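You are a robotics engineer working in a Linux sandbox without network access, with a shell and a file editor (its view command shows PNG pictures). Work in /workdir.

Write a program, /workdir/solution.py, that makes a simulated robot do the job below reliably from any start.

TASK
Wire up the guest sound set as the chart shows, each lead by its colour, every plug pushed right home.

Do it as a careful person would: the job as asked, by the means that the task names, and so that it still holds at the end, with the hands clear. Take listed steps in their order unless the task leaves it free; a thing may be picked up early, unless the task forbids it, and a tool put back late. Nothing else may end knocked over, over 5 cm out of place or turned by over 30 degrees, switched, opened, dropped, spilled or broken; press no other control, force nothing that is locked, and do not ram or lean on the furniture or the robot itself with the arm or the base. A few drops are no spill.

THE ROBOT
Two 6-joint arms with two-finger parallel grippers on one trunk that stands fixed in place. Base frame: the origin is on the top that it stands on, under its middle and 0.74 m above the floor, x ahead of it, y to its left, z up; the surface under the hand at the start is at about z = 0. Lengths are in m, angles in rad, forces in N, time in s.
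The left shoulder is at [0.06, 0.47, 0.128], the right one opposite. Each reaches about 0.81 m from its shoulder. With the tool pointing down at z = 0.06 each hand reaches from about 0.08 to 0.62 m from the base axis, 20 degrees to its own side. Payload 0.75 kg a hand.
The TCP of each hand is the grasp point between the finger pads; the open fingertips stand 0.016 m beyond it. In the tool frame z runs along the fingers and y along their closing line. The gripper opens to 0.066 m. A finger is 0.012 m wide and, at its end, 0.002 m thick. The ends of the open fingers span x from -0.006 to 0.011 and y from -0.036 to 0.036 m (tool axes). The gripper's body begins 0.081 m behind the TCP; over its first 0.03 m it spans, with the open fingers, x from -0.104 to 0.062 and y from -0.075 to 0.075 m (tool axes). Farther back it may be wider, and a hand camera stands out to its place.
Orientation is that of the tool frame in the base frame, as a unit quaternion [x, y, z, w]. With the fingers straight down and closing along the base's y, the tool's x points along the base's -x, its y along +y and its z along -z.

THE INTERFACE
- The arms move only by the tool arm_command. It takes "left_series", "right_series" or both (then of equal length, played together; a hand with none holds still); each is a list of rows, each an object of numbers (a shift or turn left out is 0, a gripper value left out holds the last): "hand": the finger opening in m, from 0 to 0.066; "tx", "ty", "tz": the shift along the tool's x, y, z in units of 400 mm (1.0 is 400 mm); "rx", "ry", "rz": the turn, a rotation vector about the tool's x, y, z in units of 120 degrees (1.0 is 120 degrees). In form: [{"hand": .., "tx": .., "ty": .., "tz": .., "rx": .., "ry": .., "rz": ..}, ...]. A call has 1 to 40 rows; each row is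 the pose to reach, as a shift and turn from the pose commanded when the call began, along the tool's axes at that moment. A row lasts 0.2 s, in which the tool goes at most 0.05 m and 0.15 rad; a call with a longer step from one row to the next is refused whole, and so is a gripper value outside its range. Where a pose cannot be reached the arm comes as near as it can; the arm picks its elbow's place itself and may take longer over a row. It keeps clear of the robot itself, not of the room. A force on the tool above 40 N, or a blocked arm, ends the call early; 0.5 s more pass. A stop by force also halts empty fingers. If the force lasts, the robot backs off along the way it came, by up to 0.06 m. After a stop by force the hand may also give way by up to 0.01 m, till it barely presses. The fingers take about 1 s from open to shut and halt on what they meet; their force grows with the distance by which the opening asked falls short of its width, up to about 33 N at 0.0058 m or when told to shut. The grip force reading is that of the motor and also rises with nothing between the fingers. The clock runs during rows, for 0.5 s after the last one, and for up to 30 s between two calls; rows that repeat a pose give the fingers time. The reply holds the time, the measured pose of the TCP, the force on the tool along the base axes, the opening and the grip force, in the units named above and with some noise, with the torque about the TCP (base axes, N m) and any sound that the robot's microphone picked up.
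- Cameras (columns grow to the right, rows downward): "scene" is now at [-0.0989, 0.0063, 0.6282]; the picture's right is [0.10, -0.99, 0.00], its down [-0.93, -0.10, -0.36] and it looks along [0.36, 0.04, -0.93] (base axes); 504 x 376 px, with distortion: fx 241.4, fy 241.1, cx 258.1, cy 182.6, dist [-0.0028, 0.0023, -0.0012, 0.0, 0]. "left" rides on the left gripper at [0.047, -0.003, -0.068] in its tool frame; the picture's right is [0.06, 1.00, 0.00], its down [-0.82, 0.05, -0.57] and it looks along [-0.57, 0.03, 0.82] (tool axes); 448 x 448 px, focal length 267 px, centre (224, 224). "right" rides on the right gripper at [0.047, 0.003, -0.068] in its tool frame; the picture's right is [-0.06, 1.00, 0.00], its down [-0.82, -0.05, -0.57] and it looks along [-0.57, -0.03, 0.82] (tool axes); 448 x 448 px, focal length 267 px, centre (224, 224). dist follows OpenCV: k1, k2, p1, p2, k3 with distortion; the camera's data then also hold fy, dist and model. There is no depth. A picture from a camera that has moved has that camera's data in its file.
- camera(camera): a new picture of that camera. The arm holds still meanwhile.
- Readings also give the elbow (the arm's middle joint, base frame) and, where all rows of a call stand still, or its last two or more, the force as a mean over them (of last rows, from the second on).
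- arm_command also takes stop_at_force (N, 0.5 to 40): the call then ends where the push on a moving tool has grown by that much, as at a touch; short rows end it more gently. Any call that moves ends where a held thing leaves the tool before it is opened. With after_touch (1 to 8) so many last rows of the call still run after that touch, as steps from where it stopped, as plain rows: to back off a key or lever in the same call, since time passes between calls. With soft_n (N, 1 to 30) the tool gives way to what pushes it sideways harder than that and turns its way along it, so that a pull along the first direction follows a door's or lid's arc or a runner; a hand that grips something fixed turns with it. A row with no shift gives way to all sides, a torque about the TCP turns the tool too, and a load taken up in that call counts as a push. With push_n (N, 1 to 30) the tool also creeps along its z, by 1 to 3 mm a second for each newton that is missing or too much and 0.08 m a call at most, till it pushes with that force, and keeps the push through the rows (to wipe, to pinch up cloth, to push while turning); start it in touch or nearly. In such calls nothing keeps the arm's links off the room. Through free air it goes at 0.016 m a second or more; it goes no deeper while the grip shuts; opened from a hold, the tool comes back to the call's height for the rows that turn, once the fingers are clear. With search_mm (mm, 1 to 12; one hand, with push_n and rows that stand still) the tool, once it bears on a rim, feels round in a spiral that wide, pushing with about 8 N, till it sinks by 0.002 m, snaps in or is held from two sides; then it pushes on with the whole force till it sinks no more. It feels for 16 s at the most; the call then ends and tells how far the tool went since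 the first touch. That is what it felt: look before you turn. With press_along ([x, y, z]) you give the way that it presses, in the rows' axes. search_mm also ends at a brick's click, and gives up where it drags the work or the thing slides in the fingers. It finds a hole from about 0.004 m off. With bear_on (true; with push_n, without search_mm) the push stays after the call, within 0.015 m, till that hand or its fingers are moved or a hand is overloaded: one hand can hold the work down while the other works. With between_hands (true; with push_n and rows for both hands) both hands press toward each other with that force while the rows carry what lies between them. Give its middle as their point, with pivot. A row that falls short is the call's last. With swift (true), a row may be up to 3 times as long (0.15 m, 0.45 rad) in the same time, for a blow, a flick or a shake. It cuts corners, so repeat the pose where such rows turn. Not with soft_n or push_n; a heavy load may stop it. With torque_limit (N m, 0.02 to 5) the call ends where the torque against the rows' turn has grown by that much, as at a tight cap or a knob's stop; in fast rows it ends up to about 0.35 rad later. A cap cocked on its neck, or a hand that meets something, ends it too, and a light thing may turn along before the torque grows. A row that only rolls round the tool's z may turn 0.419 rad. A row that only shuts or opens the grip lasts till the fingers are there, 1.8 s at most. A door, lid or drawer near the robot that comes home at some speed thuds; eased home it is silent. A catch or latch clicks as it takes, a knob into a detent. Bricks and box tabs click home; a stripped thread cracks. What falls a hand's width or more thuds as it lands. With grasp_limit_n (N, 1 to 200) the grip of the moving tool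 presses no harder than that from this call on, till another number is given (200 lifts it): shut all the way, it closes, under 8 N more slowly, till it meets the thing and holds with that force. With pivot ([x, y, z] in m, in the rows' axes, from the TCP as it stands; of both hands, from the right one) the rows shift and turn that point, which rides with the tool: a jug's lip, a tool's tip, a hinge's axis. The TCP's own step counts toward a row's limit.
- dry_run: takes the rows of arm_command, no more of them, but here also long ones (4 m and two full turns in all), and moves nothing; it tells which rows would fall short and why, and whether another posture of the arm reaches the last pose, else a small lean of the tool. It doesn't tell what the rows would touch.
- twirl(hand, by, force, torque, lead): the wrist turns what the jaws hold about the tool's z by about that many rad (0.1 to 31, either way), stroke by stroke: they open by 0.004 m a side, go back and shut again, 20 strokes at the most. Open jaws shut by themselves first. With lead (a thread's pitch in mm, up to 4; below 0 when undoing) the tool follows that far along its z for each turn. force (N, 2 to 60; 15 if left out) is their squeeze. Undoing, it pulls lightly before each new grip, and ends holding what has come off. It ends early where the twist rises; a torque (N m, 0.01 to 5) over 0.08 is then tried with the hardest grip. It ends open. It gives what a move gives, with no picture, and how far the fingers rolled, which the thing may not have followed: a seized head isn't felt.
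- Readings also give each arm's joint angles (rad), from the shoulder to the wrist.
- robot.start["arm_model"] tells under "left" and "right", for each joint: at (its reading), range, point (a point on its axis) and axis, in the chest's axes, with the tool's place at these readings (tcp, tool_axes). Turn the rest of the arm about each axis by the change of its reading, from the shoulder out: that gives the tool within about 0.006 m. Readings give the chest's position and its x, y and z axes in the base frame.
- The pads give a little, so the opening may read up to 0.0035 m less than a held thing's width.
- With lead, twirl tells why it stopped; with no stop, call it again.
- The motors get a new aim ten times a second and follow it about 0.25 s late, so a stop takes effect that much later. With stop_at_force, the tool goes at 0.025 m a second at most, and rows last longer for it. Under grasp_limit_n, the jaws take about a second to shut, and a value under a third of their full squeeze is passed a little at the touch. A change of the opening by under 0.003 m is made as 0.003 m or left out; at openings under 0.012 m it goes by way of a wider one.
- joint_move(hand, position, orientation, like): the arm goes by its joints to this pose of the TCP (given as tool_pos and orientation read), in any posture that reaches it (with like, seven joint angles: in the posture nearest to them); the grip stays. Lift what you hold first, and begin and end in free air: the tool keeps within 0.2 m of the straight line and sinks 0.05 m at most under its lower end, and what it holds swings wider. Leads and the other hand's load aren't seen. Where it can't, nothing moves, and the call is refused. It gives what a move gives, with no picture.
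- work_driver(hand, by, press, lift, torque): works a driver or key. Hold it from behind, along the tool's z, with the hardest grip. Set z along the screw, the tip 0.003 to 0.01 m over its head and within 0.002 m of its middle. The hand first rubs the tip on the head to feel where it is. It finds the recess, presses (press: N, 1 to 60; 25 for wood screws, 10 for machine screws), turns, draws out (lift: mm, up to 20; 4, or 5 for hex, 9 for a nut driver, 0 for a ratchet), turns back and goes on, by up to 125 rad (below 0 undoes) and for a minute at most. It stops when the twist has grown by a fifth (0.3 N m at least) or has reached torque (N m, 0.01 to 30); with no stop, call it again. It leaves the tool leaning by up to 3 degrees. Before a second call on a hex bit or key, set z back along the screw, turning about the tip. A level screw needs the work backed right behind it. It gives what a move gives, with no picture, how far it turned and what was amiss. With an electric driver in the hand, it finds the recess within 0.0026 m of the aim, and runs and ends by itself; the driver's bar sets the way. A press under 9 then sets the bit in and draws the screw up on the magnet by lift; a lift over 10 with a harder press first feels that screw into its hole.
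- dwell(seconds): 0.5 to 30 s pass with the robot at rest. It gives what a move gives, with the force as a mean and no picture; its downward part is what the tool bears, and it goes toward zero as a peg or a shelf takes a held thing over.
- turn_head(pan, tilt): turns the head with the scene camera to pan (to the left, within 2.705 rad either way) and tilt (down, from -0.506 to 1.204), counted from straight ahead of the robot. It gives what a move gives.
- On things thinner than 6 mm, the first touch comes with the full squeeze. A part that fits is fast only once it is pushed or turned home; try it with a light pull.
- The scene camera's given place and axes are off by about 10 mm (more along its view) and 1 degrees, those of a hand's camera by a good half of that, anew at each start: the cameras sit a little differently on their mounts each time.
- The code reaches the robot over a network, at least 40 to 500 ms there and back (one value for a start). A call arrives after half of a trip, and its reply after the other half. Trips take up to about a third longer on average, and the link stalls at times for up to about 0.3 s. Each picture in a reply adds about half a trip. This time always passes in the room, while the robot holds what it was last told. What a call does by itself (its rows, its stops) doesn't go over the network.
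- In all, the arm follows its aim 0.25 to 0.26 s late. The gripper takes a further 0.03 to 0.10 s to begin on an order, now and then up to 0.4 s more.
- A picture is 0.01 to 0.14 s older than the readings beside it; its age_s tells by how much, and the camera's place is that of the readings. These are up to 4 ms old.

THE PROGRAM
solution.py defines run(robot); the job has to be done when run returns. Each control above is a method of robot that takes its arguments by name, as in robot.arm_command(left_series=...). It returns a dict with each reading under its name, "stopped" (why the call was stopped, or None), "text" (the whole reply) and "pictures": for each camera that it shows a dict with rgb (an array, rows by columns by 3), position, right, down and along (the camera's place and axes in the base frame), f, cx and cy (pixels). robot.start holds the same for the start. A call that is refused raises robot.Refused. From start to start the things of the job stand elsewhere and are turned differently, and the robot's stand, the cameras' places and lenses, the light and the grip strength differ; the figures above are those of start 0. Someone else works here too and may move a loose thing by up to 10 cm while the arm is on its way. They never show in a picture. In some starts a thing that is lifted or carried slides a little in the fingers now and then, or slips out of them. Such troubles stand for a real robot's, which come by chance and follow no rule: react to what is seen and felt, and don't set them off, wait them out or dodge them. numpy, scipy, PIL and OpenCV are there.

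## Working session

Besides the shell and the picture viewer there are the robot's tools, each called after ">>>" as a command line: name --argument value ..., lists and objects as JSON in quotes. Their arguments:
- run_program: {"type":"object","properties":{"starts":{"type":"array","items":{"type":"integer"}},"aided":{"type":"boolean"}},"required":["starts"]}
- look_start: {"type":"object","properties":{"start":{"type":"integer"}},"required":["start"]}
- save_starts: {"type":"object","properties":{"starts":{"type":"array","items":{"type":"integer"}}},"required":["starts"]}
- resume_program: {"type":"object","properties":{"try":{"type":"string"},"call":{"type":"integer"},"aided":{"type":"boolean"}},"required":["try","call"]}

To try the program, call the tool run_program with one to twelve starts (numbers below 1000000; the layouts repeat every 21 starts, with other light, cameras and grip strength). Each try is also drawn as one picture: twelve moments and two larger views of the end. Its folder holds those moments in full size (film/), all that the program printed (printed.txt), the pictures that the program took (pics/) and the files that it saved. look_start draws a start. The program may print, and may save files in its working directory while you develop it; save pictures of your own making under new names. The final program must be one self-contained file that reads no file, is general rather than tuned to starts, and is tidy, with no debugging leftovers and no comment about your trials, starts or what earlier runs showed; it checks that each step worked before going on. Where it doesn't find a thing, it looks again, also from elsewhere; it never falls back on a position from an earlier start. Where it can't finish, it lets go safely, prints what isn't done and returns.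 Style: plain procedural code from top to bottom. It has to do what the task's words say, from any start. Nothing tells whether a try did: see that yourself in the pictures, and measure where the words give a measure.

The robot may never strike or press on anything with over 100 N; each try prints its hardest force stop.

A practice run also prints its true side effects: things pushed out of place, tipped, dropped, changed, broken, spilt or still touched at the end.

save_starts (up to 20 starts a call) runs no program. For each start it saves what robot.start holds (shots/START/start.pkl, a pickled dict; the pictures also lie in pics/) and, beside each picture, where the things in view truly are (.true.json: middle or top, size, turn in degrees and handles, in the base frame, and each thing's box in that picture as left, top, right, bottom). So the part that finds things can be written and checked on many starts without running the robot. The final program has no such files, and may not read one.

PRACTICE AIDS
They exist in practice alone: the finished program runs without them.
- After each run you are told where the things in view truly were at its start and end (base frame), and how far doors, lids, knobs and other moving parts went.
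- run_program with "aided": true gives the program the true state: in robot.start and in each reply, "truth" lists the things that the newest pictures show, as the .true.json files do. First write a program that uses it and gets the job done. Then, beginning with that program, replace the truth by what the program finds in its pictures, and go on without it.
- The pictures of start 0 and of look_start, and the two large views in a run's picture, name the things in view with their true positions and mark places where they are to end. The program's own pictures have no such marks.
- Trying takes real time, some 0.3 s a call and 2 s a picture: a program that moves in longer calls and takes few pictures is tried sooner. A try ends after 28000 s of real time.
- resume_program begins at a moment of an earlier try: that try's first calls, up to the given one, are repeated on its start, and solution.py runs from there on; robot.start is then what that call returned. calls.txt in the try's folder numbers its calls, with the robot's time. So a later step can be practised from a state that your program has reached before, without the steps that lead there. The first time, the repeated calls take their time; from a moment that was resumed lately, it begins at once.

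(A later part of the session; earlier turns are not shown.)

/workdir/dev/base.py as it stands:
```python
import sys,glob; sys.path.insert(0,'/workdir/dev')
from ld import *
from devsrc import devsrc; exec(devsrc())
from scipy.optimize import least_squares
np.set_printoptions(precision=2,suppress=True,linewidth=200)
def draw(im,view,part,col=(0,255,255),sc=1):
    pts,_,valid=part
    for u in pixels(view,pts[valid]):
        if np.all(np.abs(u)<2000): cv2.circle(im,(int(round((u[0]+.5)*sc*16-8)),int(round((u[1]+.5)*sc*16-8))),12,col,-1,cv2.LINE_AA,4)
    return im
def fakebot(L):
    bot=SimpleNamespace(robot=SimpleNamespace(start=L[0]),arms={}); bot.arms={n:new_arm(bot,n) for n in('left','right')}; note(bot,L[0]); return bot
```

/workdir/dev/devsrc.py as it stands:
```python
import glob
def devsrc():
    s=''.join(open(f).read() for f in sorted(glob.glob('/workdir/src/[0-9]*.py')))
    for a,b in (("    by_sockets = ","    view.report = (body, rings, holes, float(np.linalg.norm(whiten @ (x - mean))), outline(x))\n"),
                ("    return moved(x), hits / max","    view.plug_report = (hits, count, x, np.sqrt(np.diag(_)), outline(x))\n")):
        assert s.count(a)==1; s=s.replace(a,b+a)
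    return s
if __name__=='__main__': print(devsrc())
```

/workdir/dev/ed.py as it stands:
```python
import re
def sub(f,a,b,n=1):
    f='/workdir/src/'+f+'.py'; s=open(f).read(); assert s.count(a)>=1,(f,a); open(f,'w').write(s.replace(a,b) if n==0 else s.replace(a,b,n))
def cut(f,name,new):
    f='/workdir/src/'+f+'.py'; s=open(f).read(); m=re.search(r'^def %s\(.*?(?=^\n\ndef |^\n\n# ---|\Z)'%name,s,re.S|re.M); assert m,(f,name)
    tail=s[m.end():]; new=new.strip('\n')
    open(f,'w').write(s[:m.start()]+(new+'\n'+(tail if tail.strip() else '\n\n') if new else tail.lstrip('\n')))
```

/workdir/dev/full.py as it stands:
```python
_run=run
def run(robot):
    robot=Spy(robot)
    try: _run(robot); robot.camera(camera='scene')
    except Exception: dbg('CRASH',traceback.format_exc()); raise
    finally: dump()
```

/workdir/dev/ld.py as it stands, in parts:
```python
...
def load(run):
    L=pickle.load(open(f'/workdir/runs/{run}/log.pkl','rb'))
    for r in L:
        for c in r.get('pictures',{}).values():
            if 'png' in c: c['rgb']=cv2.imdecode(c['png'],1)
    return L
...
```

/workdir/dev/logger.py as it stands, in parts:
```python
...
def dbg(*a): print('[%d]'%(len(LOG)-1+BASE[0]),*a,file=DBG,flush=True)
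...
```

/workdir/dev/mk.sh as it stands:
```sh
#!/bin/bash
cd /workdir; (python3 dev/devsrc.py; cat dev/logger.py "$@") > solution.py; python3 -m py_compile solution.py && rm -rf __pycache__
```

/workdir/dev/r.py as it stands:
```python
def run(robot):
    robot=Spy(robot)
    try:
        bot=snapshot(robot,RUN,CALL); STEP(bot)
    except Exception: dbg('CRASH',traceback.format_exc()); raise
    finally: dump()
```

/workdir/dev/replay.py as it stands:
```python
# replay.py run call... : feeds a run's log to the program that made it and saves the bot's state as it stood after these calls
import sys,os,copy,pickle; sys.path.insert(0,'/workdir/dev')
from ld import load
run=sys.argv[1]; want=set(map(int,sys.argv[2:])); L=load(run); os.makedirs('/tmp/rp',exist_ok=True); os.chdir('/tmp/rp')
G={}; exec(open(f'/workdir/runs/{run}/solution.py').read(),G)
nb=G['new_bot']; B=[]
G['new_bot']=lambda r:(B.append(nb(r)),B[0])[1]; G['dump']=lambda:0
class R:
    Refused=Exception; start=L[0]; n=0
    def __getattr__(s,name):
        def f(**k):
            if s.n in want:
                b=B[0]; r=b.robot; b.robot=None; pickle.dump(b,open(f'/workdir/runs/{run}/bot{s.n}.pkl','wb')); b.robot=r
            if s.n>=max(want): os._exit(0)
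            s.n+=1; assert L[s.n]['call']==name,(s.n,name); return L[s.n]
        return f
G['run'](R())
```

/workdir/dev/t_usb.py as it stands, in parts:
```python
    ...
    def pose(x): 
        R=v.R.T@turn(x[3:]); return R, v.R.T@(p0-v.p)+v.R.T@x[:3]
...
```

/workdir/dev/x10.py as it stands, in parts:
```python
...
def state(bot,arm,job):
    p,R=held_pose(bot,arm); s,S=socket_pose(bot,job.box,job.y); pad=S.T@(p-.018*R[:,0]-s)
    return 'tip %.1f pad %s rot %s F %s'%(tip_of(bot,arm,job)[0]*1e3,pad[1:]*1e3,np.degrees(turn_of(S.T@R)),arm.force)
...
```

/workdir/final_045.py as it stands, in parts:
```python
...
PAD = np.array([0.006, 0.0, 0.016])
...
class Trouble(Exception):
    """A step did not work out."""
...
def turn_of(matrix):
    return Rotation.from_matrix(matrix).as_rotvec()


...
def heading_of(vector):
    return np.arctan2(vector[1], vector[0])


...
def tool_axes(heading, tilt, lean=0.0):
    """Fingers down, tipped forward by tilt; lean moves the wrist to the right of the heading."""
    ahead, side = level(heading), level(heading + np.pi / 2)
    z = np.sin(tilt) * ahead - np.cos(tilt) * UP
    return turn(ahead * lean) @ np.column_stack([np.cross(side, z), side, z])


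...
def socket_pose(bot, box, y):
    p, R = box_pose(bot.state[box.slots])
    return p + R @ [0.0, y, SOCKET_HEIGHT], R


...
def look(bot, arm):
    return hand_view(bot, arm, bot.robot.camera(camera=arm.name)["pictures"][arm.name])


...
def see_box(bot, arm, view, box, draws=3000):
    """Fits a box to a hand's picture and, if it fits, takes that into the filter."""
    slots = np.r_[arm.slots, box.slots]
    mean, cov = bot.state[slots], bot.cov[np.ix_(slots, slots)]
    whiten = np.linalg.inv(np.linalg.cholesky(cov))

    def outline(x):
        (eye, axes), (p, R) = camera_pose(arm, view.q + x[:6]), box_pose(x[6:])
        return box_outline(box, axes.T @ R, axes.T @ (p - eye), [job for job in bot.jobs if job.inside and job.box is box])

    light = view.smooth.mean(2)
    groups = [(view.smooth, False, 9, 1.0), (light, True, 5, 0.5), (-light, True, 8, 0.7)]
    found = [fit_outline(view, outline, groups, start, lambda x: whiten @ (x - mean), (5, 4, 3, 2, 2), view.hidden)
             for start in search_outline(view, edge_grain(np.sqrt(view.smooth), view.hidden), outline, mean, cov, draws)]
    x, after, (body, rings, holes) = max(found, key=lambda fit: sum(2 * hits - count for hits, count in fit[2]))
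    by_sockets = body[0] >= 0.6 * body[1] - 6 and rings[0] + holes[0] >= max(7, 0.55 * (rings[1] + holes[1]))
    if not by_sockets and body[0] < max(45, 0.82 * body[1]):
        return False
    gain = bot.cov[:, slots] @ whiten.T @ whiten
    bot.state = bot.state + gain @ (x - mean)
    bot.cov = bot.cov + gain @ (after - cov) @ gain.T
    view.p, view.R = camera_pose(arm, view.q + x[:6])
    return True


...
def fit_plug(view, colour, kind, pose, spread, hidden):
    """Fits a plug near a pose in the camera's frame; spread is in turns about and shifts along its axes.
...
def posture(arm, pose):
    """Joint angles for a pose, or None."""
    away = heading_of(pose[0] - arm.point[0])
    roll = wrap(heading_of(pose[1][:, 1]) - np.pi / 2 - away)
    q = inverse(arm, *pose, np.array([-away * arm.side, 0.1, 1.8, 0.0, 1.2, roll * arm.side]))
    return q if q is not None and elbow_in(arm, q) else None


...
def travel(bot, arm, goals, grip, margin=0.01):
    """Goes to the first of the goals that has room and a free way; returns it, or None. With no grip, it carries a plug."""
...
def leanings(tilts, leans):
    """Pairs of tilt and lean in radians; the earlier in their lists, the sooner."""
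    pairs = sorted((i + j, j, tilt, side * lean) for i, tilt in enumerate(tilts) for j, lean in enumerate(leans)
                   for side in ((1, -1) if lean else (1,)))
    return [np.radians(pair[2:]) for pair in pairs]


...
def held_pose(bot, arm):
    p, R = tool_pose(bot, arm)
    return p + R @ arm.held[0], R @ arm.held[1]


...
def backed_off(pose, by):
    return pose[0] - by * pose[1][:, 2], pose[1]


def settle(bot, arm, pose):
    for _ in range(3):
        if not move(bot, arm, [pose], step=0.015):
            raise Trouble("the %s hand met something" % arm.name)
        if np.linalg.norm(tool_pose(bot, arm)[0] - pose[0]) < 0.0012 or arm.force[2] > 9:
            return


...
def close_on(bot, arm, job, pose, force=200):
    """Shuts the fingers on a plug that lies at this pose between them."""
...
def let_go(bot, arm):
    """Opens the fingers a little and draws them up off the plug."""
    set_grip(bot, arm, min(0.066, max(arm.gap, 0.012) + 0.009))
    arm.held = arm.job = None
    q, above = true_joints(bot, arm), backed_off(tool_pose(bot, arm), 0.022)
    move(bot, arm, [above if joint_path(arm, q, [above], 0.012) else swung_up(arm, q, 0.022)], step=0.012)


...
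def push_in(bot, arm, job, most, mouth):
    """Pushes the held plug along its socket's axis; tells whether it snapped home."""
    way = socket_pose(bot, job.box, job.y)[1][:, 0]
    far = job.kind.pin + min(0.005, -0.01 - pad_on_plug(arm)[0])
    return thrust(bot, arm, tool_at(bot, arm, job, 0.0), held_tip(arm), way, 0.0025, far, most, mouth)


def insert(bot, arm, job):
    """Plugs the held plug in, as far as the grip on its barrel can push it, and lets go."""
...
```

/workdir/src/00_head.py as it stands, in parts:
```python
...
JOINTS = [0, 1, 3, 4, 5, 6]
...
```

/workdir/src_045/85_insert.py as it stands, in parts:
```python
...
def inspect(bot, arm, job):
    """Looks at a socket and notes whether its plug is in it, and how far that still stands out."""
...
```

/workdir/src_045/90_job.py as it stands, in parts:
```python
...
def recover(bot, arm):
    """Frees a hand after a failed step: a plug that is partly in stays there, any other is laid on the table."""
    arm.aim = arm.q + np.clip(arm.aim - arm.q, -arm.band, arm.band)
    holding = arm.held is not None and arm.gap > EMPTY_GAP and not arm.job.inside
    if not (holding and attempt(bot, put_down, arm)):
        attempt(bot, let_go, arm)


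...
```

```bash
cd /workdir; cat > /tmp/e.py <<'E'
import sys; sys.path.insert(0,'/workdir/dev')
from ed import *
sub('40_world','''    by_sockets = body[0] >= 0.6 * body[1] - 6 and rings[0] + holes[0] >= max(7, 0.55 * (rings[1] + holes[1]))
''','''    sockets = rings[0] + holes[0]
    by_sockets = sockets >= max(7, 0.55 * (rings[1] + holes[1])) and body[0] >= 0.6 * body[1] - max(6, 0.4 * sockets)
''')
cut('85_insert','shove','''
def behind_barrel(pose, axes):
    """The tool's pose, with these axes, that has the fingers astride a plug's strain relief."""
    return pose[0] - 0.0385 * pose[1][:, 0] + 0.0065 * axes[:, 2] - axes @ PAD, axes


def shove(bot, arm, job):
    """Pushes home a plug that stands out: shut on the strain relief, the fingers bear on the barrel's back."""
    way = socket_pose(bot, job.box, job.y)[1][:, 0]
    goals = [behind_barrel(job.pose, tool_axes(heading_of(way), *angles)) for angles in leanings((20, 26), (0, 8, 16, 24))]
    ends = (backed_off(goal, 0.015) for goal in goals if posture(arm, (goal[0] + job.out * way, goal[1])) is not None)
    above = travel(bot, arm, ends, 0.02, 0.002)
    if above is None:
        raise Trouble("the %s hand has no free way to the %s" % (arm.name, job.box.name))
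    view = look(bot, arm)
    see_box(bot, arm, view, job.box)
    near = view.R.T @ (job.pose[0] - view.p), view.R.T @ job.pose[1]
    (t, R), share = fit_plug(view, job.colour, job.kind, near, np.array([0.02, 0.03, 0.03, 0.003, 0.002, 0.002]), view.hidden)
    if share < 0.6:
        raise Trouble("the %s plug is not under the fingers" % job.colour)
    job.pose = view.p + view.R @ t, view.R @ R
    settle(bot, arm, behind_barrel(job.pose, above[1]))
    close_on(bot, arm, job, job.pose)
    job.roll = turn_of(socket_pose(bot, job.box, job.y)[1].T @ held_pose(bot, arm)[1])[0]
    push_in(bot, arm, job, 30, -np.inf)
    job.shoves += 1
    let_go(bot, arm)
''')
E
python3 /tmp/e.py; diff <(cat src/[0-9]*.py) final_045.py; python3 dev/replay.py 047_start900004 297; ls runs/047_start900004; grep -n "def snapshot" -A14 dev/logger.py; grep -n "shove" -B1 -A3 dev/logger.py
```

```text
613,614c613
<     sockets = rings[0] + holes[0]
<     by_sockets = sockets >= max(7, 0.55 * (rings[1] + holes[1])) and body[0] >= 0.6 * body[1] - max(6, 0.4 * sockets)
---
>     by_sockets = body[0] >= 0.6 * body[1] - 6 and rings[0] + holes[0] >= max(7, 0.55 * (rings[1] + holes[1]))
1476,1480d1474
< def behind_barrel(pose, axes):
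<     """The tool's pose, with these axes, that has the fingers astride a plug's strain relief."""
<     return pose[0] - 0.0385 * pose[1][:, 0] + 0.0065 * axes[:, 2] - axes @ PAD, axes
< 
< 
1483,1485c1477,1480
<     way = socket_pose(bot, job.box, job.y)[1][:, 0]
<     goals = [behind_barrel(job.pose, tool_axes(heading_of(way), *angles)) for angles in leanings((20, 26), (0, 8, 16, 24))]
<     ends = (backed_off(goal, 0.015) for goal in goals if posture(arm, (goal[0] + job.out * way, goal[1])) is not None)
---
>     (p, R), heading = job.pose, heading_of(socket_pose(bot, job.box, job.y)[1][:, 0])
>     axes = [tool_axes(heading, *angles) for angles in leanings((20, 26), (0, 8, 16, 24))]
>     goals = [(p - 0.0385 * R[:, 0] + 0.0065 * tool[:, 2] - tool @ PAD, tool) for tool in axes]
>     ends = (backed_off(goal, 0.015) for goal in goals if posture(arm, (goal[0] + job.out * R[:, 0], goal[1])) is not None)
1489,1496c1484
<     view = look(bot, arm)
<     see_box(bot, arm, view, job.box)
<     near = view.R.T @ (job.pose[0] - view.p), view.R.T @ job.pose[1]
<     (t, R), share = fit_plug(view, job.colour, job.kind, near, np.array([0.02, 0.03, 0.03, 0.003, 0.002, 0.002]), view.hidden)
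<     if share < 0.6:
<         raise Trouble("the %s plug is not under the fingers" % job.colour)
<     job.pose = view.p + view.R @ t, view.R @ R
<     settle(bot, arm, behind_barrel(job.pose, above[1]))
---
>     settle(bot, arm, backed_off(above, -0.015))
bot297.pkl
calls.txt
dbg.txt
film
film.png
log.pkl
pics
printed.txt
solution.py
95:def snapshot(robot,run,call):
96-    import os
97-    f='/workdir/runs/%s/bot%d.pkl'%(run,call)
98-    if os.path.exists(f): bot=pickle.load(open(f,'rb'))
99-    else:
100-        bot=[r for r in pickle.load(open('/workdir/runs/%s/log.pkl'%run,'rb')) if r.get('n')==call][0]['bot']; o=bot.overview
101-        if o is not None:
102-            rgb=cv2.imdecode(o['png'],1).astype('f4'); bot.overview=SimpleNamespace(rgb=rgb,smooth=cv2.GaussianBlur(rgb,(0,0),.7),hidden=cv2.imdecode(o['hid'],0).astype('f4'),**{k:o[k] for k in('f','centre','p','R','wood')})
103-    for j in bot.jobs: j.kind=[k for k in KINDS.values() if k.pin==j.kind.pin][0]; j.__dict__.setdefault('failed',[]); j.__dict__.setdefault('shoves',0); j.__dict__.setdefault('cleared',False)
104-    bot.robot=robot; note(bot,robot.start); BOT.append(bot); BASE[0]=call; return bot
105-
79-hook('inspect',_insp)
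80:hook('shove',before=lambda *a:dbg('SHOVE')); hook('recover',before=lambda bot,arm:dbg('RECOVER',bot.trouble)); hook('connect',before=lambda bot,job:dbg('CONNECT',job.colour,job.box.name))
81-hook('read_chart',lambda r,*a:dbg('CHART',[(j.colour,j.box.name[:5],j.label,j.arm.name[0]) for j in r])); hook('chart_lines',lambda r,*a:dbg(' lines',r and [(int(np.degrees(heading_of(a))),round(float(np.hypot(*a)),2)) for a in r]))
82-def _state(bot,arm,job):
83-    p,R=held_pose(bot,arm); s,S=socket_pose(bot,job.box,job.y); pad=S.T@(p-.018*R[:,0]-s)
--
102-            rgb=cv2.imdecode(o['png'],1).astype('f4'); bot.overview=SimpleNamespace(rgb=rgb,smooth=cv2.GaussianBlur(rgb,(0,0),.7),hidden=cv2.imdecode(o['hid'],0).astype('f4'),**{k:o[k] for k in('f','centre','p','R','wood')})
103:    for j in bot.jobs: j.kind=[k for k in KINDS.values() if k.pin==j.kind.pin][0]; j.__dict__.setdefault('failed',[]); j.__dict__.setdefault('shoves',0); j.__dict__.setdefault('cleared',False)
104-    bot.robot=robot; note(bot,robot.start); BOT.append(bot); BASE[0]=call; return bot
105-
```

```bash
cd /workdir; cat > dev/r_shove.py <<'E'
RUN,CALL='047_start900004',297
def STEP(bot):
    job=[j for j in bot.jobs if j.colour=='purple' and j.box.name=='field recorder'][0]; arm=job.arm
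    old=job.pose[0].copy()
    try: shove(bot,arm,job)
    except Trouble as t: dbg('TROUBLE',t); recover(bot,arm)
    dbg('POSE change',(job.pose[0]-old)*1000)
    inspect(bot,arm,job)
E
dev/mk.sh dev/r.py dev/r_shove.py
```

```text
(no output)
```

>>> resume_program --try "047_start900004" --call 297

```text
start 900004: the program ran to its end; ended at 443 s after 18 calls; force stops 0; side effects: none; picture: runs/048_start900004/film.png
truly, at the start (base frame, m): yellow lead middle [0.142, 0.188, 0.003]; yellow plug middle [0.189, 0.052, 0.006], turned -153.0 degrees; yellow plug middle [0.226, 0.071, 0.006], turned -152.0 degrees; red lead middle [0.346, 0.276, 0.003]; red plug middle [0.325, 0.126, 0.007], turned -180.0 degrees; red plug middle [0.367, 0.126, 0.007], turned -180.0 degrees; blue lead middle [0.314, -0.194, 0.003]; blue plug middle [0.352, -0.047, 0.007], turned -22.0 degrees; blue plug middle [0.391, -0.063, 0.007], turned -22.0 degrees; purple lead middle [0.192, -0.251, 0.003]; purple plug middle [0.232, -0.115, 0.006], turned -25.0 degrees; purple plug middle [0.27, -0.133, 0.006], turned -25.0 degrees; headphone amp middle [0.467, -0.173, 0.037], turned -90.0 degrees; mic preamp middle [0.464, 0.209, 0.037], turned -84.0 degrees; audio interface middle [0.48, 0.01, 0.039], turned -90.0 degrees; field recorder middle [0.458, -0.311, 0.031], turned -106.0 degrees
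truly, at the end (base frame, m): yellow lead middle [0.292, 0.225, 0.014]; yellow plug middle [0.418, 0.095, 0.03], turned -91.0 degrees; yellow plug middle [0.418, 0.353, 0.03], turned -90.0 degrees; red lead middle [0.282, 0.126, 0.012]; red plug middle [0.426, 0.04, 0.03], turned -90.0 degrees; red plug middle [0.426, 0.209, 0.03], turned -90.0 degrees; blue lead middle [0.314, -0.194, 0.003]; blue plug middle [0.352, -0.047, 0.007], turned -22.0 degrees; blue plug middle [0.391, -0.063, 0.007], turned -22.0 degrees; purple lead middle [0.231, -0.292, 0.007]; purple plug middle [0.232, -0.115, 0.006], turned -25.0 degrees; purple plug middle [0.415, -0.323, 0.029], turned -89.0 degrees; field recorder middle [0.481, -0.323, 0.031], turned -90.0 degrees; headphone amp middle [0.481, -0.173, 0.037], turned -90.0 degrees; jingle player middle [0.481, 0.353, 0.032], turned -90.0 degrees; audio interface middle [0.481, 0.01, 0.039], turned -90.0 degrees
```

```bash
cd /workdir; cut -c1-170 runs/048_start900004/dbg.txt; python3 dev/show.py 048_start900004 2 2 0-999
```

```text
[297] SHOVE
[299] see_box field recorder False ((23, 29), (2, 2), (0, 0)) 1.3 [ 431.5 -312.8    2.1]
[300]   settled [-0.1  0.7 -0. ] [0.1 0.4 2.6]
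[301]   closed st -36.2 dep 5.9 tilt 21.4 yaw -0.0 roll 0.0 gap 6.0
[302]     push 0 tip [ 6.3  0.1 -6.7] pad [ 0.1 -6.2] rot [-16.4   1.2   0.1] F [-2.8  1.7  0.8]
[303]     push 3 tip [ 6.3  0.1 -6.7] pad [ 0.1 -6.2] rot [-16.4   1.2   0.1] F [-6.1  0.9  0.7]
[304]     push 6 tip [ 6.8  0.4 -6.5] pad [ 0.4 -6. ] rot [-16.4   1.    0.2] F [-10.2   0.6   0. ]
[305]     push 8 tip [ 6.8  0.4 -6.5] pad [ 0.4 -6. ] rot [-16.4   1.    0.2] F [-14.1  -0.7   0.4]
[306]     push 11 tip [ 6.8  0.4 -6.5] pad [ 0.4 -6. ] rot [-16.4   1.    0.2] F [-18.6  -1.9   0.8]
[307]     push 14 tip [ 6.8 -0.1 -6.9] pad [-0.1 -6.5] rot [-16.5   0.9   0.2] F [-20.4   2.2   3.7]
[308]     push 17 tip [ 7.2 -0.  -5.9] pad [-0.1 -5.6] rot [-16.5   0.8   0.2] F [-23.7   0.3   1.7]
[309]     push 20 tip [ 7.2  0.8 -5.9] pad [ 0.7 -5.6] rot [-16.4   0.7   0.3] F [-28.1  -1.7   0.8]
[310]     push 23 tip [ 7.2  1.  -6. ] pad [ 0.8 -5.6] rot [-16.5   0.7   0.7] F [-33.3  -1.9   0.9]
[311]     back [-0.6 -0.1 -1.3] [ 1.  2. -4.  1.  2.  0.]
[311]   relaxed [-0.6 -0.1 -1.3] [ 1.  2. -4.  1.  2.  0.] [ 392.7 -311.3   35.6]
[311]   THRUST False
[313] POSE change [-1.5 -0.3 -2.7]
[315] see_box field recorder True ((50, 52), (3, 3), (0, 0)) 0.5 [ 431.3 -312.9    2.1]
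[315] INSPECT purple field recorder True out 0.9 (44, 44) [] []
```

View /workdir/view/m.png

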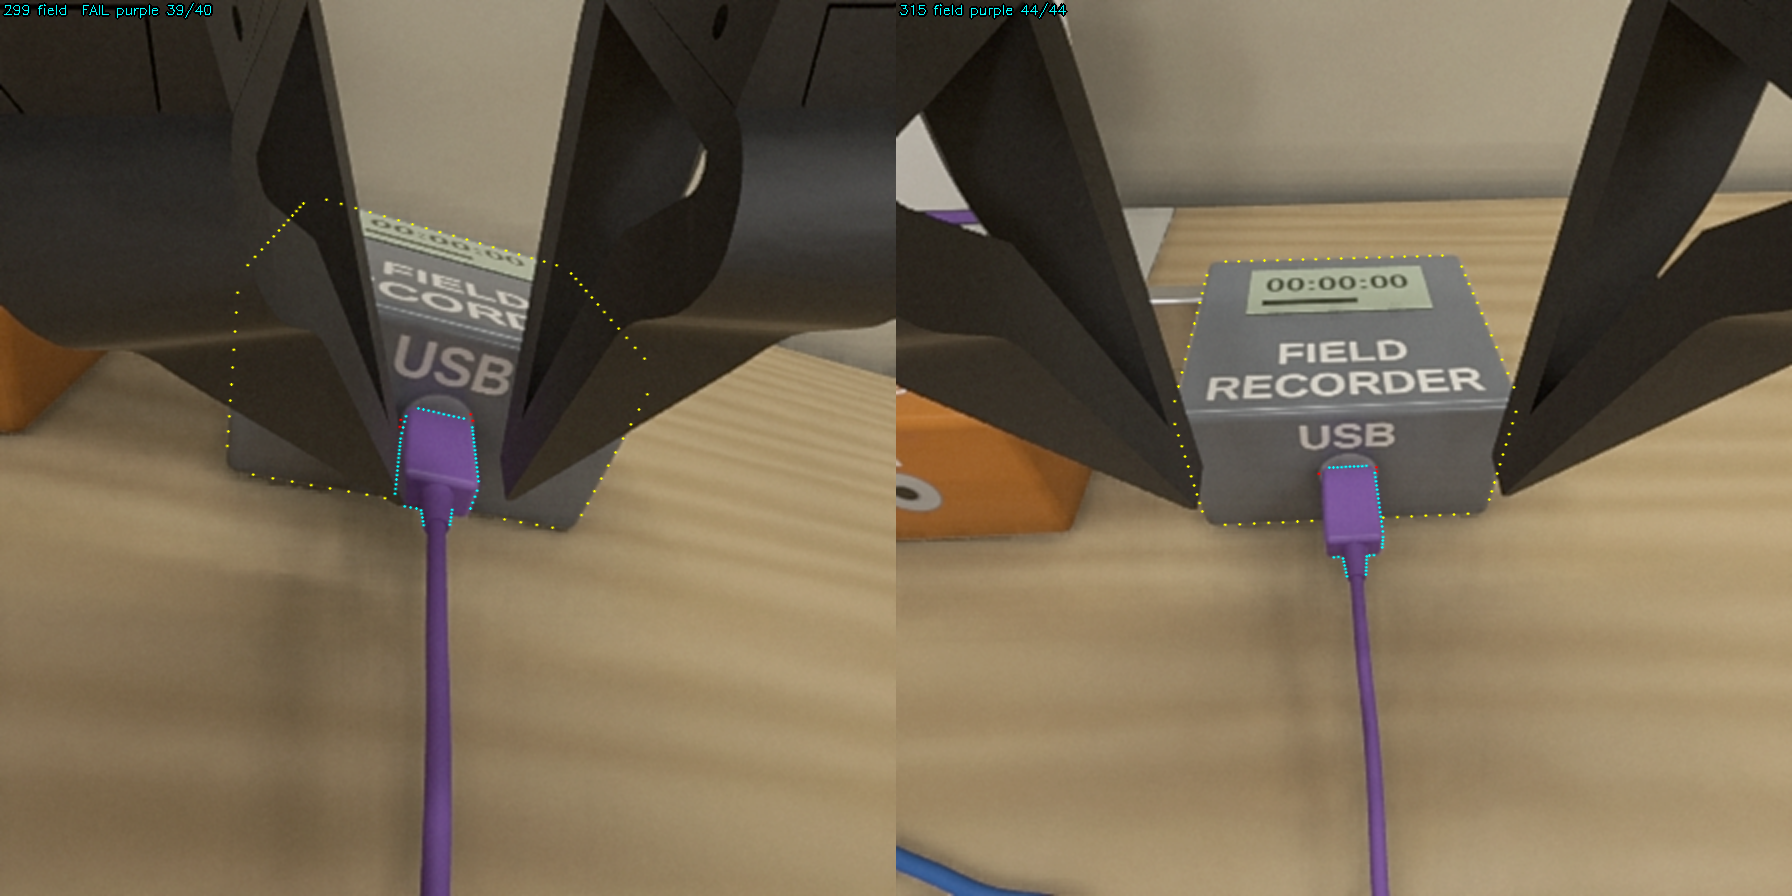

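```bash
cd /workdir; cat > /tmp/t.py <<'E'
exec(open('/workdir/dev/base.py').read())
import pickle
for run,ns in (('048_start900004',range(297,304)),('047_start900004',list(range(297,303))+list(range(311,316)))):
    for r in load(run):
        if r.get('n') in ns and 'right_tool_pos' in r: print(run,r['n'],r['call'],np.array(r['right_tool_pos'])*1000,np.array(r['right_joint angles'])[JOINTS]*1000,r['right_finger_gap'],r['right_contact_force'])
b=pickle.load(open('/workdir/runs/047_start900004/bot297.pkl','rb'))
job=[j for j in b.jobs if j.colour=='purple' and j.box.name=='field recorder'][0]
s,S=socket_pose(b,job.box,0); print(S.T@(job.pose[0]-s)*1000,np.degrees(turn_of(S.T@job.pose[1])),np.degrees(b.state[6:12]))
E
python3 /tmp/t.py; grep -n "^def settle" -A8 src/80_pick.py; sed -n '/^def follow/,/^def shift/p' src/10_motion.py;  sed -n '/^def command/,/^def follow/p' src/10_motion.py
```

```text
048_start900004 298 arm_command [ 391.1 -320.8   57.3] [ 654.  126. 2091. -555.  909.  977.] 0.02 [0.1, -0.1, 2.6]
048_start900004 300 arm_command [ 393.5 -321.3   40.3] [ 646.  162. 2107. -574.  855. 1007.] 0.02 [0.1, 0.4, 2.6]
048_start900004 301 arm_command [ 393.3 -322.3   39.1] [ 646.  166. 2108. -576.  857. 1012.] 0.006 [0.4, 0.9, 1.8]
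048_start900004 302 arm_command [ 393.3 -323.2   37.7] [ 648.  166. 2119. -597.  845. 1025.] 0.006 [-2.8, 1.7, 0.8]
048_start900004 303 arm_command [ 393.3 -323.2   37.6] [ 648.  166. 2119. -597.  845. 1025.] 0.006 [-6.1, 0.9, 0.7]
047_start900004 298 arm_command [ 390.7 -319.8   57.1] [ 653.  122. 2093. -545.  906.  965.] 0.02 [-1.2, -0.2, 2.7]
047_start900004 299 arm_command [ 394.6 -320.5   42.8] [ 651.  162. 2100. -583.  867. 1019.] 0.02 [-1.9, 1.2, 4.1]
047_start900004 300 arm_command [ 393.5 -315.9   42.1] [ 660.  162. 2100. -578.  859. 1019.] 0.0 [-4.2, 1.1, 5.4]
047_start900004 301 arm_command [ 393.2 -314.7   42.2] [ 663.  162. 2100. -579.  859. 1021.] 0.0209 [0.7, 1.1, 0.6]
047_start900004 302 arm_command [ 387.1 -314.3   63.3] [ 677.  108. 2087. -550.  925.  986.] 0.0209 [1.1, -0.1, -3.7]
047_start900004 311 arm_command [ 391.5 -328.1   44. ] [ 319.    2. 2311.  363.  449.   86.] 0.02 [0.7, 0.9, -3.1]
047_start900004 312 arm_command [ 390.6 -329.3   39.3] [ 316.   12. 2316.  372.  442.   77.] 0.02 [-0.2, 0.3, 2.0]
047_start900004 313 arm_command [ 390.3 -329.5   38.9] [ 312.   12. 2318.  389.  440.   52.] 0.006 [0.3, 0.2, 3.6]
047_start900004 314 arm_command [ 390.5 -327.7   37.4] [ 319.   17. 2318.  382.  431.   68.] 0.0057 [-7.1, -3.5, 2.6]
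047_start900004 315 arm_command [ 390.5 -327.    37.5] [ 323.   17. 2318.  377.  429.   75.] 0.0057 [-11.5, -2.2, -0.2]
[-0.76  0.23 -0.41] [-0.96  0.82 -2.57] [ 1.56  0.25  0.18 -0.85 -1.66 -1.38]
22:def settle(bot, arm, pose):
23-    for _ in range(3):
24-        if not move(bot, arm, [pose], step=0.015):
25-            raise Trouble("the %s hand met something" % arm.name)
26-        if np.linalg.norm(tool_pose(bot, arm)[0] - pose[0]) < 0.0012 or arm.force[2] > 9:
27-            return
28-
29-
30-def seek(bot, arm, job, near):
def follow(bot, arm, path, grip, **options):
    """Plays a joint path. Each joint's aim leads it by the dead band of its friction, which is learnt on the way."""
    for first in range(0, len(path), 18):
        before = q = arm.q
        old = np.clip(arm.aim - q, -arm.band, arm.band)
        lead, aims = old, []
        for goal in np.array(path[first:first + 18]) - bot.state[arm.slots]:
            lead = np.where(np.abs(goal - q) > 0.0006, arm.band * np.sign(goal - q), lead)
            aims.append(goal + lead)
            q = goal
        if not drive(bot, arm, aims, grip, **options):
            return False
        if np.abs(q - before).max() < 0.08 and np.linalg.norm(arm.force) < 8:
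            learnt = arm.band + 0.35 * (q - arm.q) * np.sign(lead) * (lead * old < 0)
            arm.band = np.clip(learnt, 0.7 * DEAD_BAND, 1.7 * DEAD_BAND)
        stuck = np.abs(arm.q - before) < 0.0008
        arm.aim = arm.q + np.clip(lead + np.where(stuck, q - arm.q, 0.0), -arm.band, arm.band)
    return True


def move(bot, arm, poses, grip=None, step=0.035, wait=0, **options):
    """Goes along straight lines through the poses; tells whether nothing stopped it."""
    path = joint_path(arm, true_joints(bot, arm), poses, step, wait)
    if path is None:
        raise Trouble("a pose is out of the %s arm's reach" % arm.name)
    return follow(bot, arm, path, grip, **options)


def shift(bot, arm, by, **options):
def command(bot, arm, rows, **options):
    return note(bot, bot.robot.arm_command(**{arm.name + "_series": rows}, **options))


def drive(bot, arm, aims, grip=None, **options):
    """Takes the motors' aims through these joint angles; tells whether nothing stopped the arm."""
    pose_of = lambda q: forward(arm, q + sag(arm, q))[:2]
    last, origin, rows = arm.aim, pose_of(arm.aim), []
    for aim in aims:
        before, after = pose_of(last), pose_of(aim)
        if np.linalg.norm(after[0] - before[0]) > 0.048 or np.linalg.norm(turn_of(after[1] @ before[1].T)) > 0.145:
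            rows.append(row_to(origin, pose_of((last + aim) / 2), grip))
        rows.append(row_to(origin, after, grip))
        last = aim
    stopped = command(bot, arm, rows + rows[-1:], **options)["stopped"]
    arm.aim = arm.q if stopped else last
    return not stopped


def follow(bot, arm, path, grip, **options):
```

```bash
cd /workdir; cat > dev/full_shove.py <<'E'
_inspect=inspect
def inspect(bot,arm,job):
    _inspect(bot,arm,job)
    job.home=job.home and job.shoves>0
_shove=shove
def shove(bot,arm,job):
    old=job.pose[0].copy(); _shove(bot,arm,job); dbg('POSE change',(job.pose[0]-old)*1000)
E
dev/mk.sh dev/full_shove.py dev/full.py
```

```text
(no output)
```

>>> run_program --starts '[900009,900004,910013,910014,910015,910016]'

```text
start 900009: the program ran to its end; ended at 839 s after 627 calls; force stops 0; side effects: none; picture: runs/049_start900009/film.png
truly, at the start (base frame, m): yellow lead middle [0.129, 0.25, 0.003]; yellow plug middle [0.134, 0.106, 0.006], turned -170.0 degrees; yellow plug middle [0.175, 0.113, 0.006], turned -170.0 degrees; red lead middle [0.231, 0.188, 0.003]; red plug middle [0.248, 0.038, 0.007], turned -166.0 degrees; red plug middle [0.288, 0.048, 0.007], turned -165.0 degrees; blue lead middle [0.217, -0.299, 0.003]; blue plug middle [0.23, -0.148, 0.007], turned -13.0 degrees; blue plug middle [0.272, -0.157, 0.007], turned -13.0 degrees; purple lead middle [0.107, -0.198, 0.003]; purple plug middle [0.096, -0.057, 0.006], turned -4.0 degrees; purple plug middle [0.138, -0.061, 0.006], turned -4.0 degrees; mic preamp middle [0.322, 0.21, 0.037], turned -88.0 degrees; headphone amp middle [0.359, -0.178, 0.037], turned -99.0 degrees; audio interface middle [0.379, 0.014, 0.039], turned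 -90.0 degrees; jingle player middle [0.366, 0.334, 0.032], turned -85.0 degrees
truly, at the end (base frame, m): yellow lead middle [0.189, 0.217, 0.012]; yellow plug middle [0.318, 0.099, 0.03], turned -90.0 degrees; yellow plug middle [0.318, 0.335, 0.03], turned -90.0 degrees; red lead middle [0.181, 0.124, 0.013]; red plug middle [0.326, 0.044, 0.03], turned -90.0 degrees; red plug middle [0.326, 0.208, 0.03], turned -90.0 degrees; blue lead middle [0.191, -0.121, 0.014]; blue plug middle [0.326, -0.016, 0.03], turned -90.0 degrees; blue plug middle [0.326, -0.18, 0.03], turned -90.0 degrees; purple lead middle [0.192, -0.191, 0.012]; purple plug middle [0.315, -0.071, 0.03], turned -88.0 degrees; purple plug middle [0.315, -0.326, 0.03], turned -90.0 degrees; jingle player middle [0.381, 0.335, 0.032], turned -90.0 degrees; field recorder middle [0.381, -0.326, 0.031], turned -90.0 degrees; mic preamp middle [0.381, 0.208, 0.037], turned -90.0 degrees; headphone amp middle [0.381, -0.18, 0.037], turned -90.0 degrees

start 900004: the program ran to its end; ended at 868 s after 604 calls; force stops 0; side effects: none; picture: runs/049_start900004/film.png
truly, at the start (base frame, m): yellow lead middle [0.142, 0.188, 0.003]; yellow plug middle [0.189, 0.052, 0.006], turned -153.0 degrees; yellow plug middle [0.226, 0.071, 0.006], turned -152.0 degrees; red lead middle [0.346, 0.276, 0.003]; red plug middle [0.325, 0.126, 0.007], turned -180.0 degrees; red plug middle [0.367, 0.126, 0.007], turned -180.0 degrees; blue lead middle [0.314, -0.194, 0.003]; blue plug middle [0.352, -0.047, 0.007], turned -22.0 degrees; blue plug middle [0.391, -0.063, 0.007], turned -22.0 degrees; purple lead middle [0.192, -0.251, 0.003]; purple plug middle [0.232, -0.115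, 0.006], turned -25.0 degrees; purple plug middle [0.27, -0.133, 0.006], turned -25.0 degrees; headphone amp middle [0.467, -0.173, 0.037], turned -90.0 degrees; mic preamp middle [0.464, 0.209, 0.037], turned -84.0 degrees; audio interface middle [0.48, 0.01, 0.039], turned -90.0 degrees; field recorder middle [0.458, -0.311, 0.031], turned -106.0 degrees
truly, at the end (base frame, m): yellow lead middle [0.292, 0.224, 0.014]; yellow plug middle [0.418, 0.095, 0.03], turned -90.0 degrees; yellow plug middle [0.418, 0.353, 0.03], turned -90.0 degrees; red lead middle [0.282, 0.126, 0.012]; red plug middle [0.426, 0.04, 0.03], turned -90.0 degrees; red plug middle [0.426, 0.209, 0.03], turned -90.0 degrees; blue lead middle [0.281, -0.096, 0.013]; blue plug middle [0.426, -0.02, 0.03], turned -90.0 degrees; blue plug middle [0.426, -0.173, 0.03], turned -90.0 degrees; purple lead middle [0.291, -0.2, 0.012]; purple plug middle [0.415, -0.075, 0.03], turned -89.0 degrees; purple plug middle [0.415, -0.322, 0.03], turned -90.0 degrees; jingle player middle [0.481, 0.353, 0.032], turned -90.0 degrees; field recorder middle [0.481, -0.322, 0.031], turned -90.0 degrees; mic preamp middle [0.481, 0.209, 0.037], turned -90.0 degrees; headphone amp middle [0.481, -0.173, 0.037], turned -90.0 degrees

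start 910013: the program ran to its end; ended at 903 s after 637 calls; force stops 0; side effects: none; picture: runs/049_start910013/film.png
truly, at the start (base frame, m): yellow lead middle [0.23, 0.246, 0.003]; yellow plug middle [0.144, 0.127, 0.006], turned 151.0 degrees; yellow plug middle [0.179, 0.114, 0.006], turned 149.0 degrees; red lead middle [0.262, 0.192, 0.004]; red plug middle [0.234, 0.04, 0.007], turned 179.0 degrees; red plug middle [0.276, 0.043, 0.007], turned 174.0 degrees; blue lead middle [0.261, -0.298, 0.003]; blue plug middle [0.226, -0.156, 0.007], turned 15.0 degrees; blue plug middle [0.267, -0.145, 0.007], turned 15.0 degrees; purple lead middle [0.082, -0.225, 0.003]; purple plug middle [0.126, -0.09, 0.006], turned -26.0 degrees; purple plug middle [0.163, -0.109, 0.006], turned -26.0 degrees; headphone amp middle [0.374, -0.179, 0.037], turned -90.0 degrees; mic preamp middle [0.359, 0.201, 0.037], turned -78.0 degrees; audio interface middle [0.38, 0.01, 0.039], turned -90.0 degrees; field recorder middle [0.352, -0.332, 0.031], turned -107.0 degrees
truly, at the end (base frame, m): yellow lead middle [0.263, 0.252, 0.013]; yellow plug middle [0.318, 0.095, 0.03], turned -90.0 degrees; yellow plug middle [0.318, 0.333, 0.03], turned -88.0 degrees; red lead middle [0.255, 0.201, 0.026]; red plug middle [0.326, 0.04, 0.03], turned -91.0 degrees; red plug middle [0.326, 0.205, 0.03], turned -90.0 degrees; blue lead middle [0.182, -0.092, 0.012]; blue plug middle [0.326, -0.02, 0.03], turned -90.0 degrees; blue plug middle [0.326, -0.18, 0.03], turned -90.0 degrees; purple lead middle [0.191, -0.201, 0.011]; purple plug middle [0.315, -0.074, 0.029], turned -92.0 degrees; purple plug middle [0.312, -0.337, 0.029], turned -96.0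 degrees; field recorder middle [0.378, -0.342, 0.031], turned -94.0 degrees; jingle player middle [0.381, 0.334, 0.032], turned -90.0 degrees; mic preamp middle [0.381, 0.205, 0.037], turned -90.0 degrees; headphone amp middle [0.381, -0.18, 0.037], turned -90.0 degrees

start 910014: the program ran to its end; ended at 1006 s after 629 calls; force stops 0; side effects: none; picture: runs/049_start910014/film.png
truly, at the start (base frame, m): yellow lead middle [0.189, 0.186, 0.003]; yellow plug middle [0.116, 0.069, 0.006], turned 144.0 degrees; yellow plug middle [0.149, 0.044, 0.006], turned 144.0 degrees; red lead middle [0.261, 0.361, 0.003]; red plug middle [0.237, 0.211, 0.007], turned 179.0 degrees; red plug middle [0.279, 0.21, 0.007], turned 179.0 degrees; blue lead middle [0.237, -0.149, 0.003]; blue plug middle [0.227, 0.002, 0.007], turned -4.0 degrees; blue plug middle [0.269, -0.001, 0.007], turned -4.0 degrees; purple lead middle [0.085, -0.179, 0.003]; purple plug middle [0.132, -0.046, 0.006], turned -28.0 degrees; purple plug middle [0.169, -0.066, 0.006], turned -28.0 degrees; headphone amp middle [0.367, -0.092, 0.037], turned -85.0 degrees; audio interface middle [0.359, 0.101, 0.039], turned -92.0 degrees; mic preamp middle [0.358, 0.292, 0.037], turned -83.0 degrees; jingle player middle [0.366, 0.423, 0.032], turned -87.0 degrees
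truly, at the end (base frame, m): yellow lead middle [0.19, 0.297, 0.012]; yellow plug middle [0.318, 0.185, 0.03], turned -90.0 degrees; yellow plug middle [0.318, 0.424, 0.03], turned -90.0 degrees; red lead middle [0.181, 0.212, 0.013]; red plug middle [0.326, 0.13, 0.03], turned -90.0 degrees; red plug middle [0.326, 0.295, 0.03], turned -90.0 degrees; blue lead middle [0.181, -0.009, 0.013]; blue plug middle [0.326, 0.07, 0.03], turned -90.0 degrees; blue plug middle [0.326, -0.091, 0.03], turned -90.0 degrees; purple lead middle [0.192, -0.112, 0.012]; purple plug middle [0.315, 0.015, 0.03], turned -90.0 degrees; purple plug middle [0.315, -0.238, 0.03], turned -90.0 degrees; jingle player middle [0.381, 0.424, 0.032], turned -90.0 degrees; mic preamp middle [0.381, 0.295, 0.037], turned -90.0 degrees; field recorder middle [0.381, -0.238, 0.031], turned -90.0 degrees; audio interface middle [0.381, 0.1, 0.039], turned -90.0 degrees

start 910015: the program ran to its end; ended at 1066 s after 735 calls; force stops 0; side effects: none; picture: runs/049_start910015/film.png
truly, at the start (base frame, m): yellow lead middle [0.225, 0.295, 0.003]; yellow plug middle [0.145, 0.176, 0.006], turned 155.0 degrees; yellow plug middle [0.183, 0.158, 0.006], turned 155.0 degrees; red lead middle [0.288, 0.298, 0.035]; red plug middle [0.233, 0.164, 0.007], turned 171.0 degrees; red plug middle [0.275, 0.158, 0.007], turned 171.0 degrees; blue lead middle [0.17, -0.26, 0.003]; blue plug middle [0.238, -0.124, 0.007], turned -35.0 degrees; blue plug middle [0.273, -0.148, 0.007], turned -35.0 degrees; purple lead middle [0.084, -0.223, 0.003]; purple plug middle [0.103, -0.083, 0.006], turned -16.0 degrees; purple plug middle [0.143, -0.094, 0.006], turned -16.0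 degrees; mic preamp middle [0.367, 0.203, 0.037], turned -95.0 degrees; headphone amp middle [0.368, -0.179, 0.037], turned -91.0 degrees; audio interface middle [0.38, 0.01, 0.039], turned -90.0 degrees; jingle player middle [0.343, 0.333, 0.032], turned -84.0 degrees
truly, at the end (base frame, m): yellow lead middle [0.191, 0.208, 0.012]; yellow plug middle [0.318, 0.095, 0.03], turned -90.0 degrees; yellow plug middle [0.318, 0.333, 0.03], turned -89.0 degrees; red lead middle [0.242, 0.195, 0.02]; red plug middle [0.326, 0.04, 0.03], turned -90.0 degrees; red plug middle [0.325, 0.203, 0.03], turned -90.0 degrees; blue lead middle [0.181, -0.101, 0.013]; blue plug middle [0.326, -0.02, 0.03], turned -90.0 degrees; blue plug middle [0.326, -0.178, 0.03], turned -90.0 degrees; purple lead middle [0.19, -0.194, 0.012]; purple plug middle [0.315, -0.074, 0.03], turned -91.0 degrees; purple plug middle [0.315, -0.315, 0.03], turned -90.0 degrees; jingle player middle [0.381, 0.333, 0.032], turned -90.0 degrees; field recorder middle [0.381, -0.315, 0.031], turned -90.0 degrees; mic preamp middle [0.381, 0.203, 0.037], turned -90.0 degrees; headphone amp middle [0.381, -0.178, 0.037], turned -90.0 degrees

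start 910016: the program ran to its end; ended at 853 s after 640 calls; force stops 0; side effects: none; picture: runs/049_start910016/film.png
truly, at the start (base frame, m): yellow lead middle [0.225, 0.239, 0.003]; yellow plug middle [0.256, 0.098, 0.006], turned -159.0 degrees; yellow plug middle [0.295, 0.113, 0.006], turned -159.0 degrees; red lead middle [0.349, 0.284, 0.003]; red plug middle [0.361, 0.135, 0.007], turned -173.0 degrees; red plug middle [0.403, 0.14, 0.007], turned -173.0 degrees; blue lead middle [0.319, -0.12, 0.003]; blue plug middle [0.331, 0.032, 0.007], turned -13.0 degrees; blue plug middle [0.372, 0.022, 0.007], turned -12.0 degrees; purple lead middle [0.237, -0.194, 0.003]; purple plug middle [0.232, -0.052, 0.006], turned -6.0 degrees; purple plug middle [0.273, -0.057, 0.006], turned -6.0 degrees; mic preamp middle [0.448, 0.25, 0.037], turned -99.0 degrees; headphone amp middle [0.469, -0.127, 0.037], turned -81.0 degrees; audio interface middle [0.48, 0.06, 0.039], turned -90.0 degrees; jingle player middle [0.446, 0.384, 0.032], turned -98.0 degrees
truly, at the end (base frame, m): yellow lead middle [0.289, 0.256, 0.012]; yellow plug middle [0.418, 0.145, 0.03], turned -90.0 degrees; yellow plug middle [0.418, 0.382, 0.03], turned -90.0 degrees; red lead middle [0.289, 0.186, 0.013]; red plug middle [0.426, 0.09, 0.03], turned -90.0 degrees; red plug middle [0.426, 0.246, 0.03], turned -90.0 degrees; blue lead middle [0.281, -0.045, 0.013]; blue plug middle [0.426, 0.03, 0.03], turned -90.0 degrees; blue plug middle [0.426, -0.124, 0.03], turned -90.0 degrees; purple lead middle [0.29, -0.142, 0.011]; purple plug middle [0.415, -0.024, 0.03], turned -92.0 degrees; purple plug middle [0.415, -0.261, 0.029], turned -90.0 degrees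; jingle player middle [0.481, 0.382, 0.032], turned -90.0 degrees; field recorder middle [0.481, -0.262, 0.031], turned -90.0 degrees; mic preamp middle [0.481, 0.246, 0.037], turned -90.0 degrees; headphone amp middle [0.481, -0.124, 0.037], turned -90.0 degrees
```

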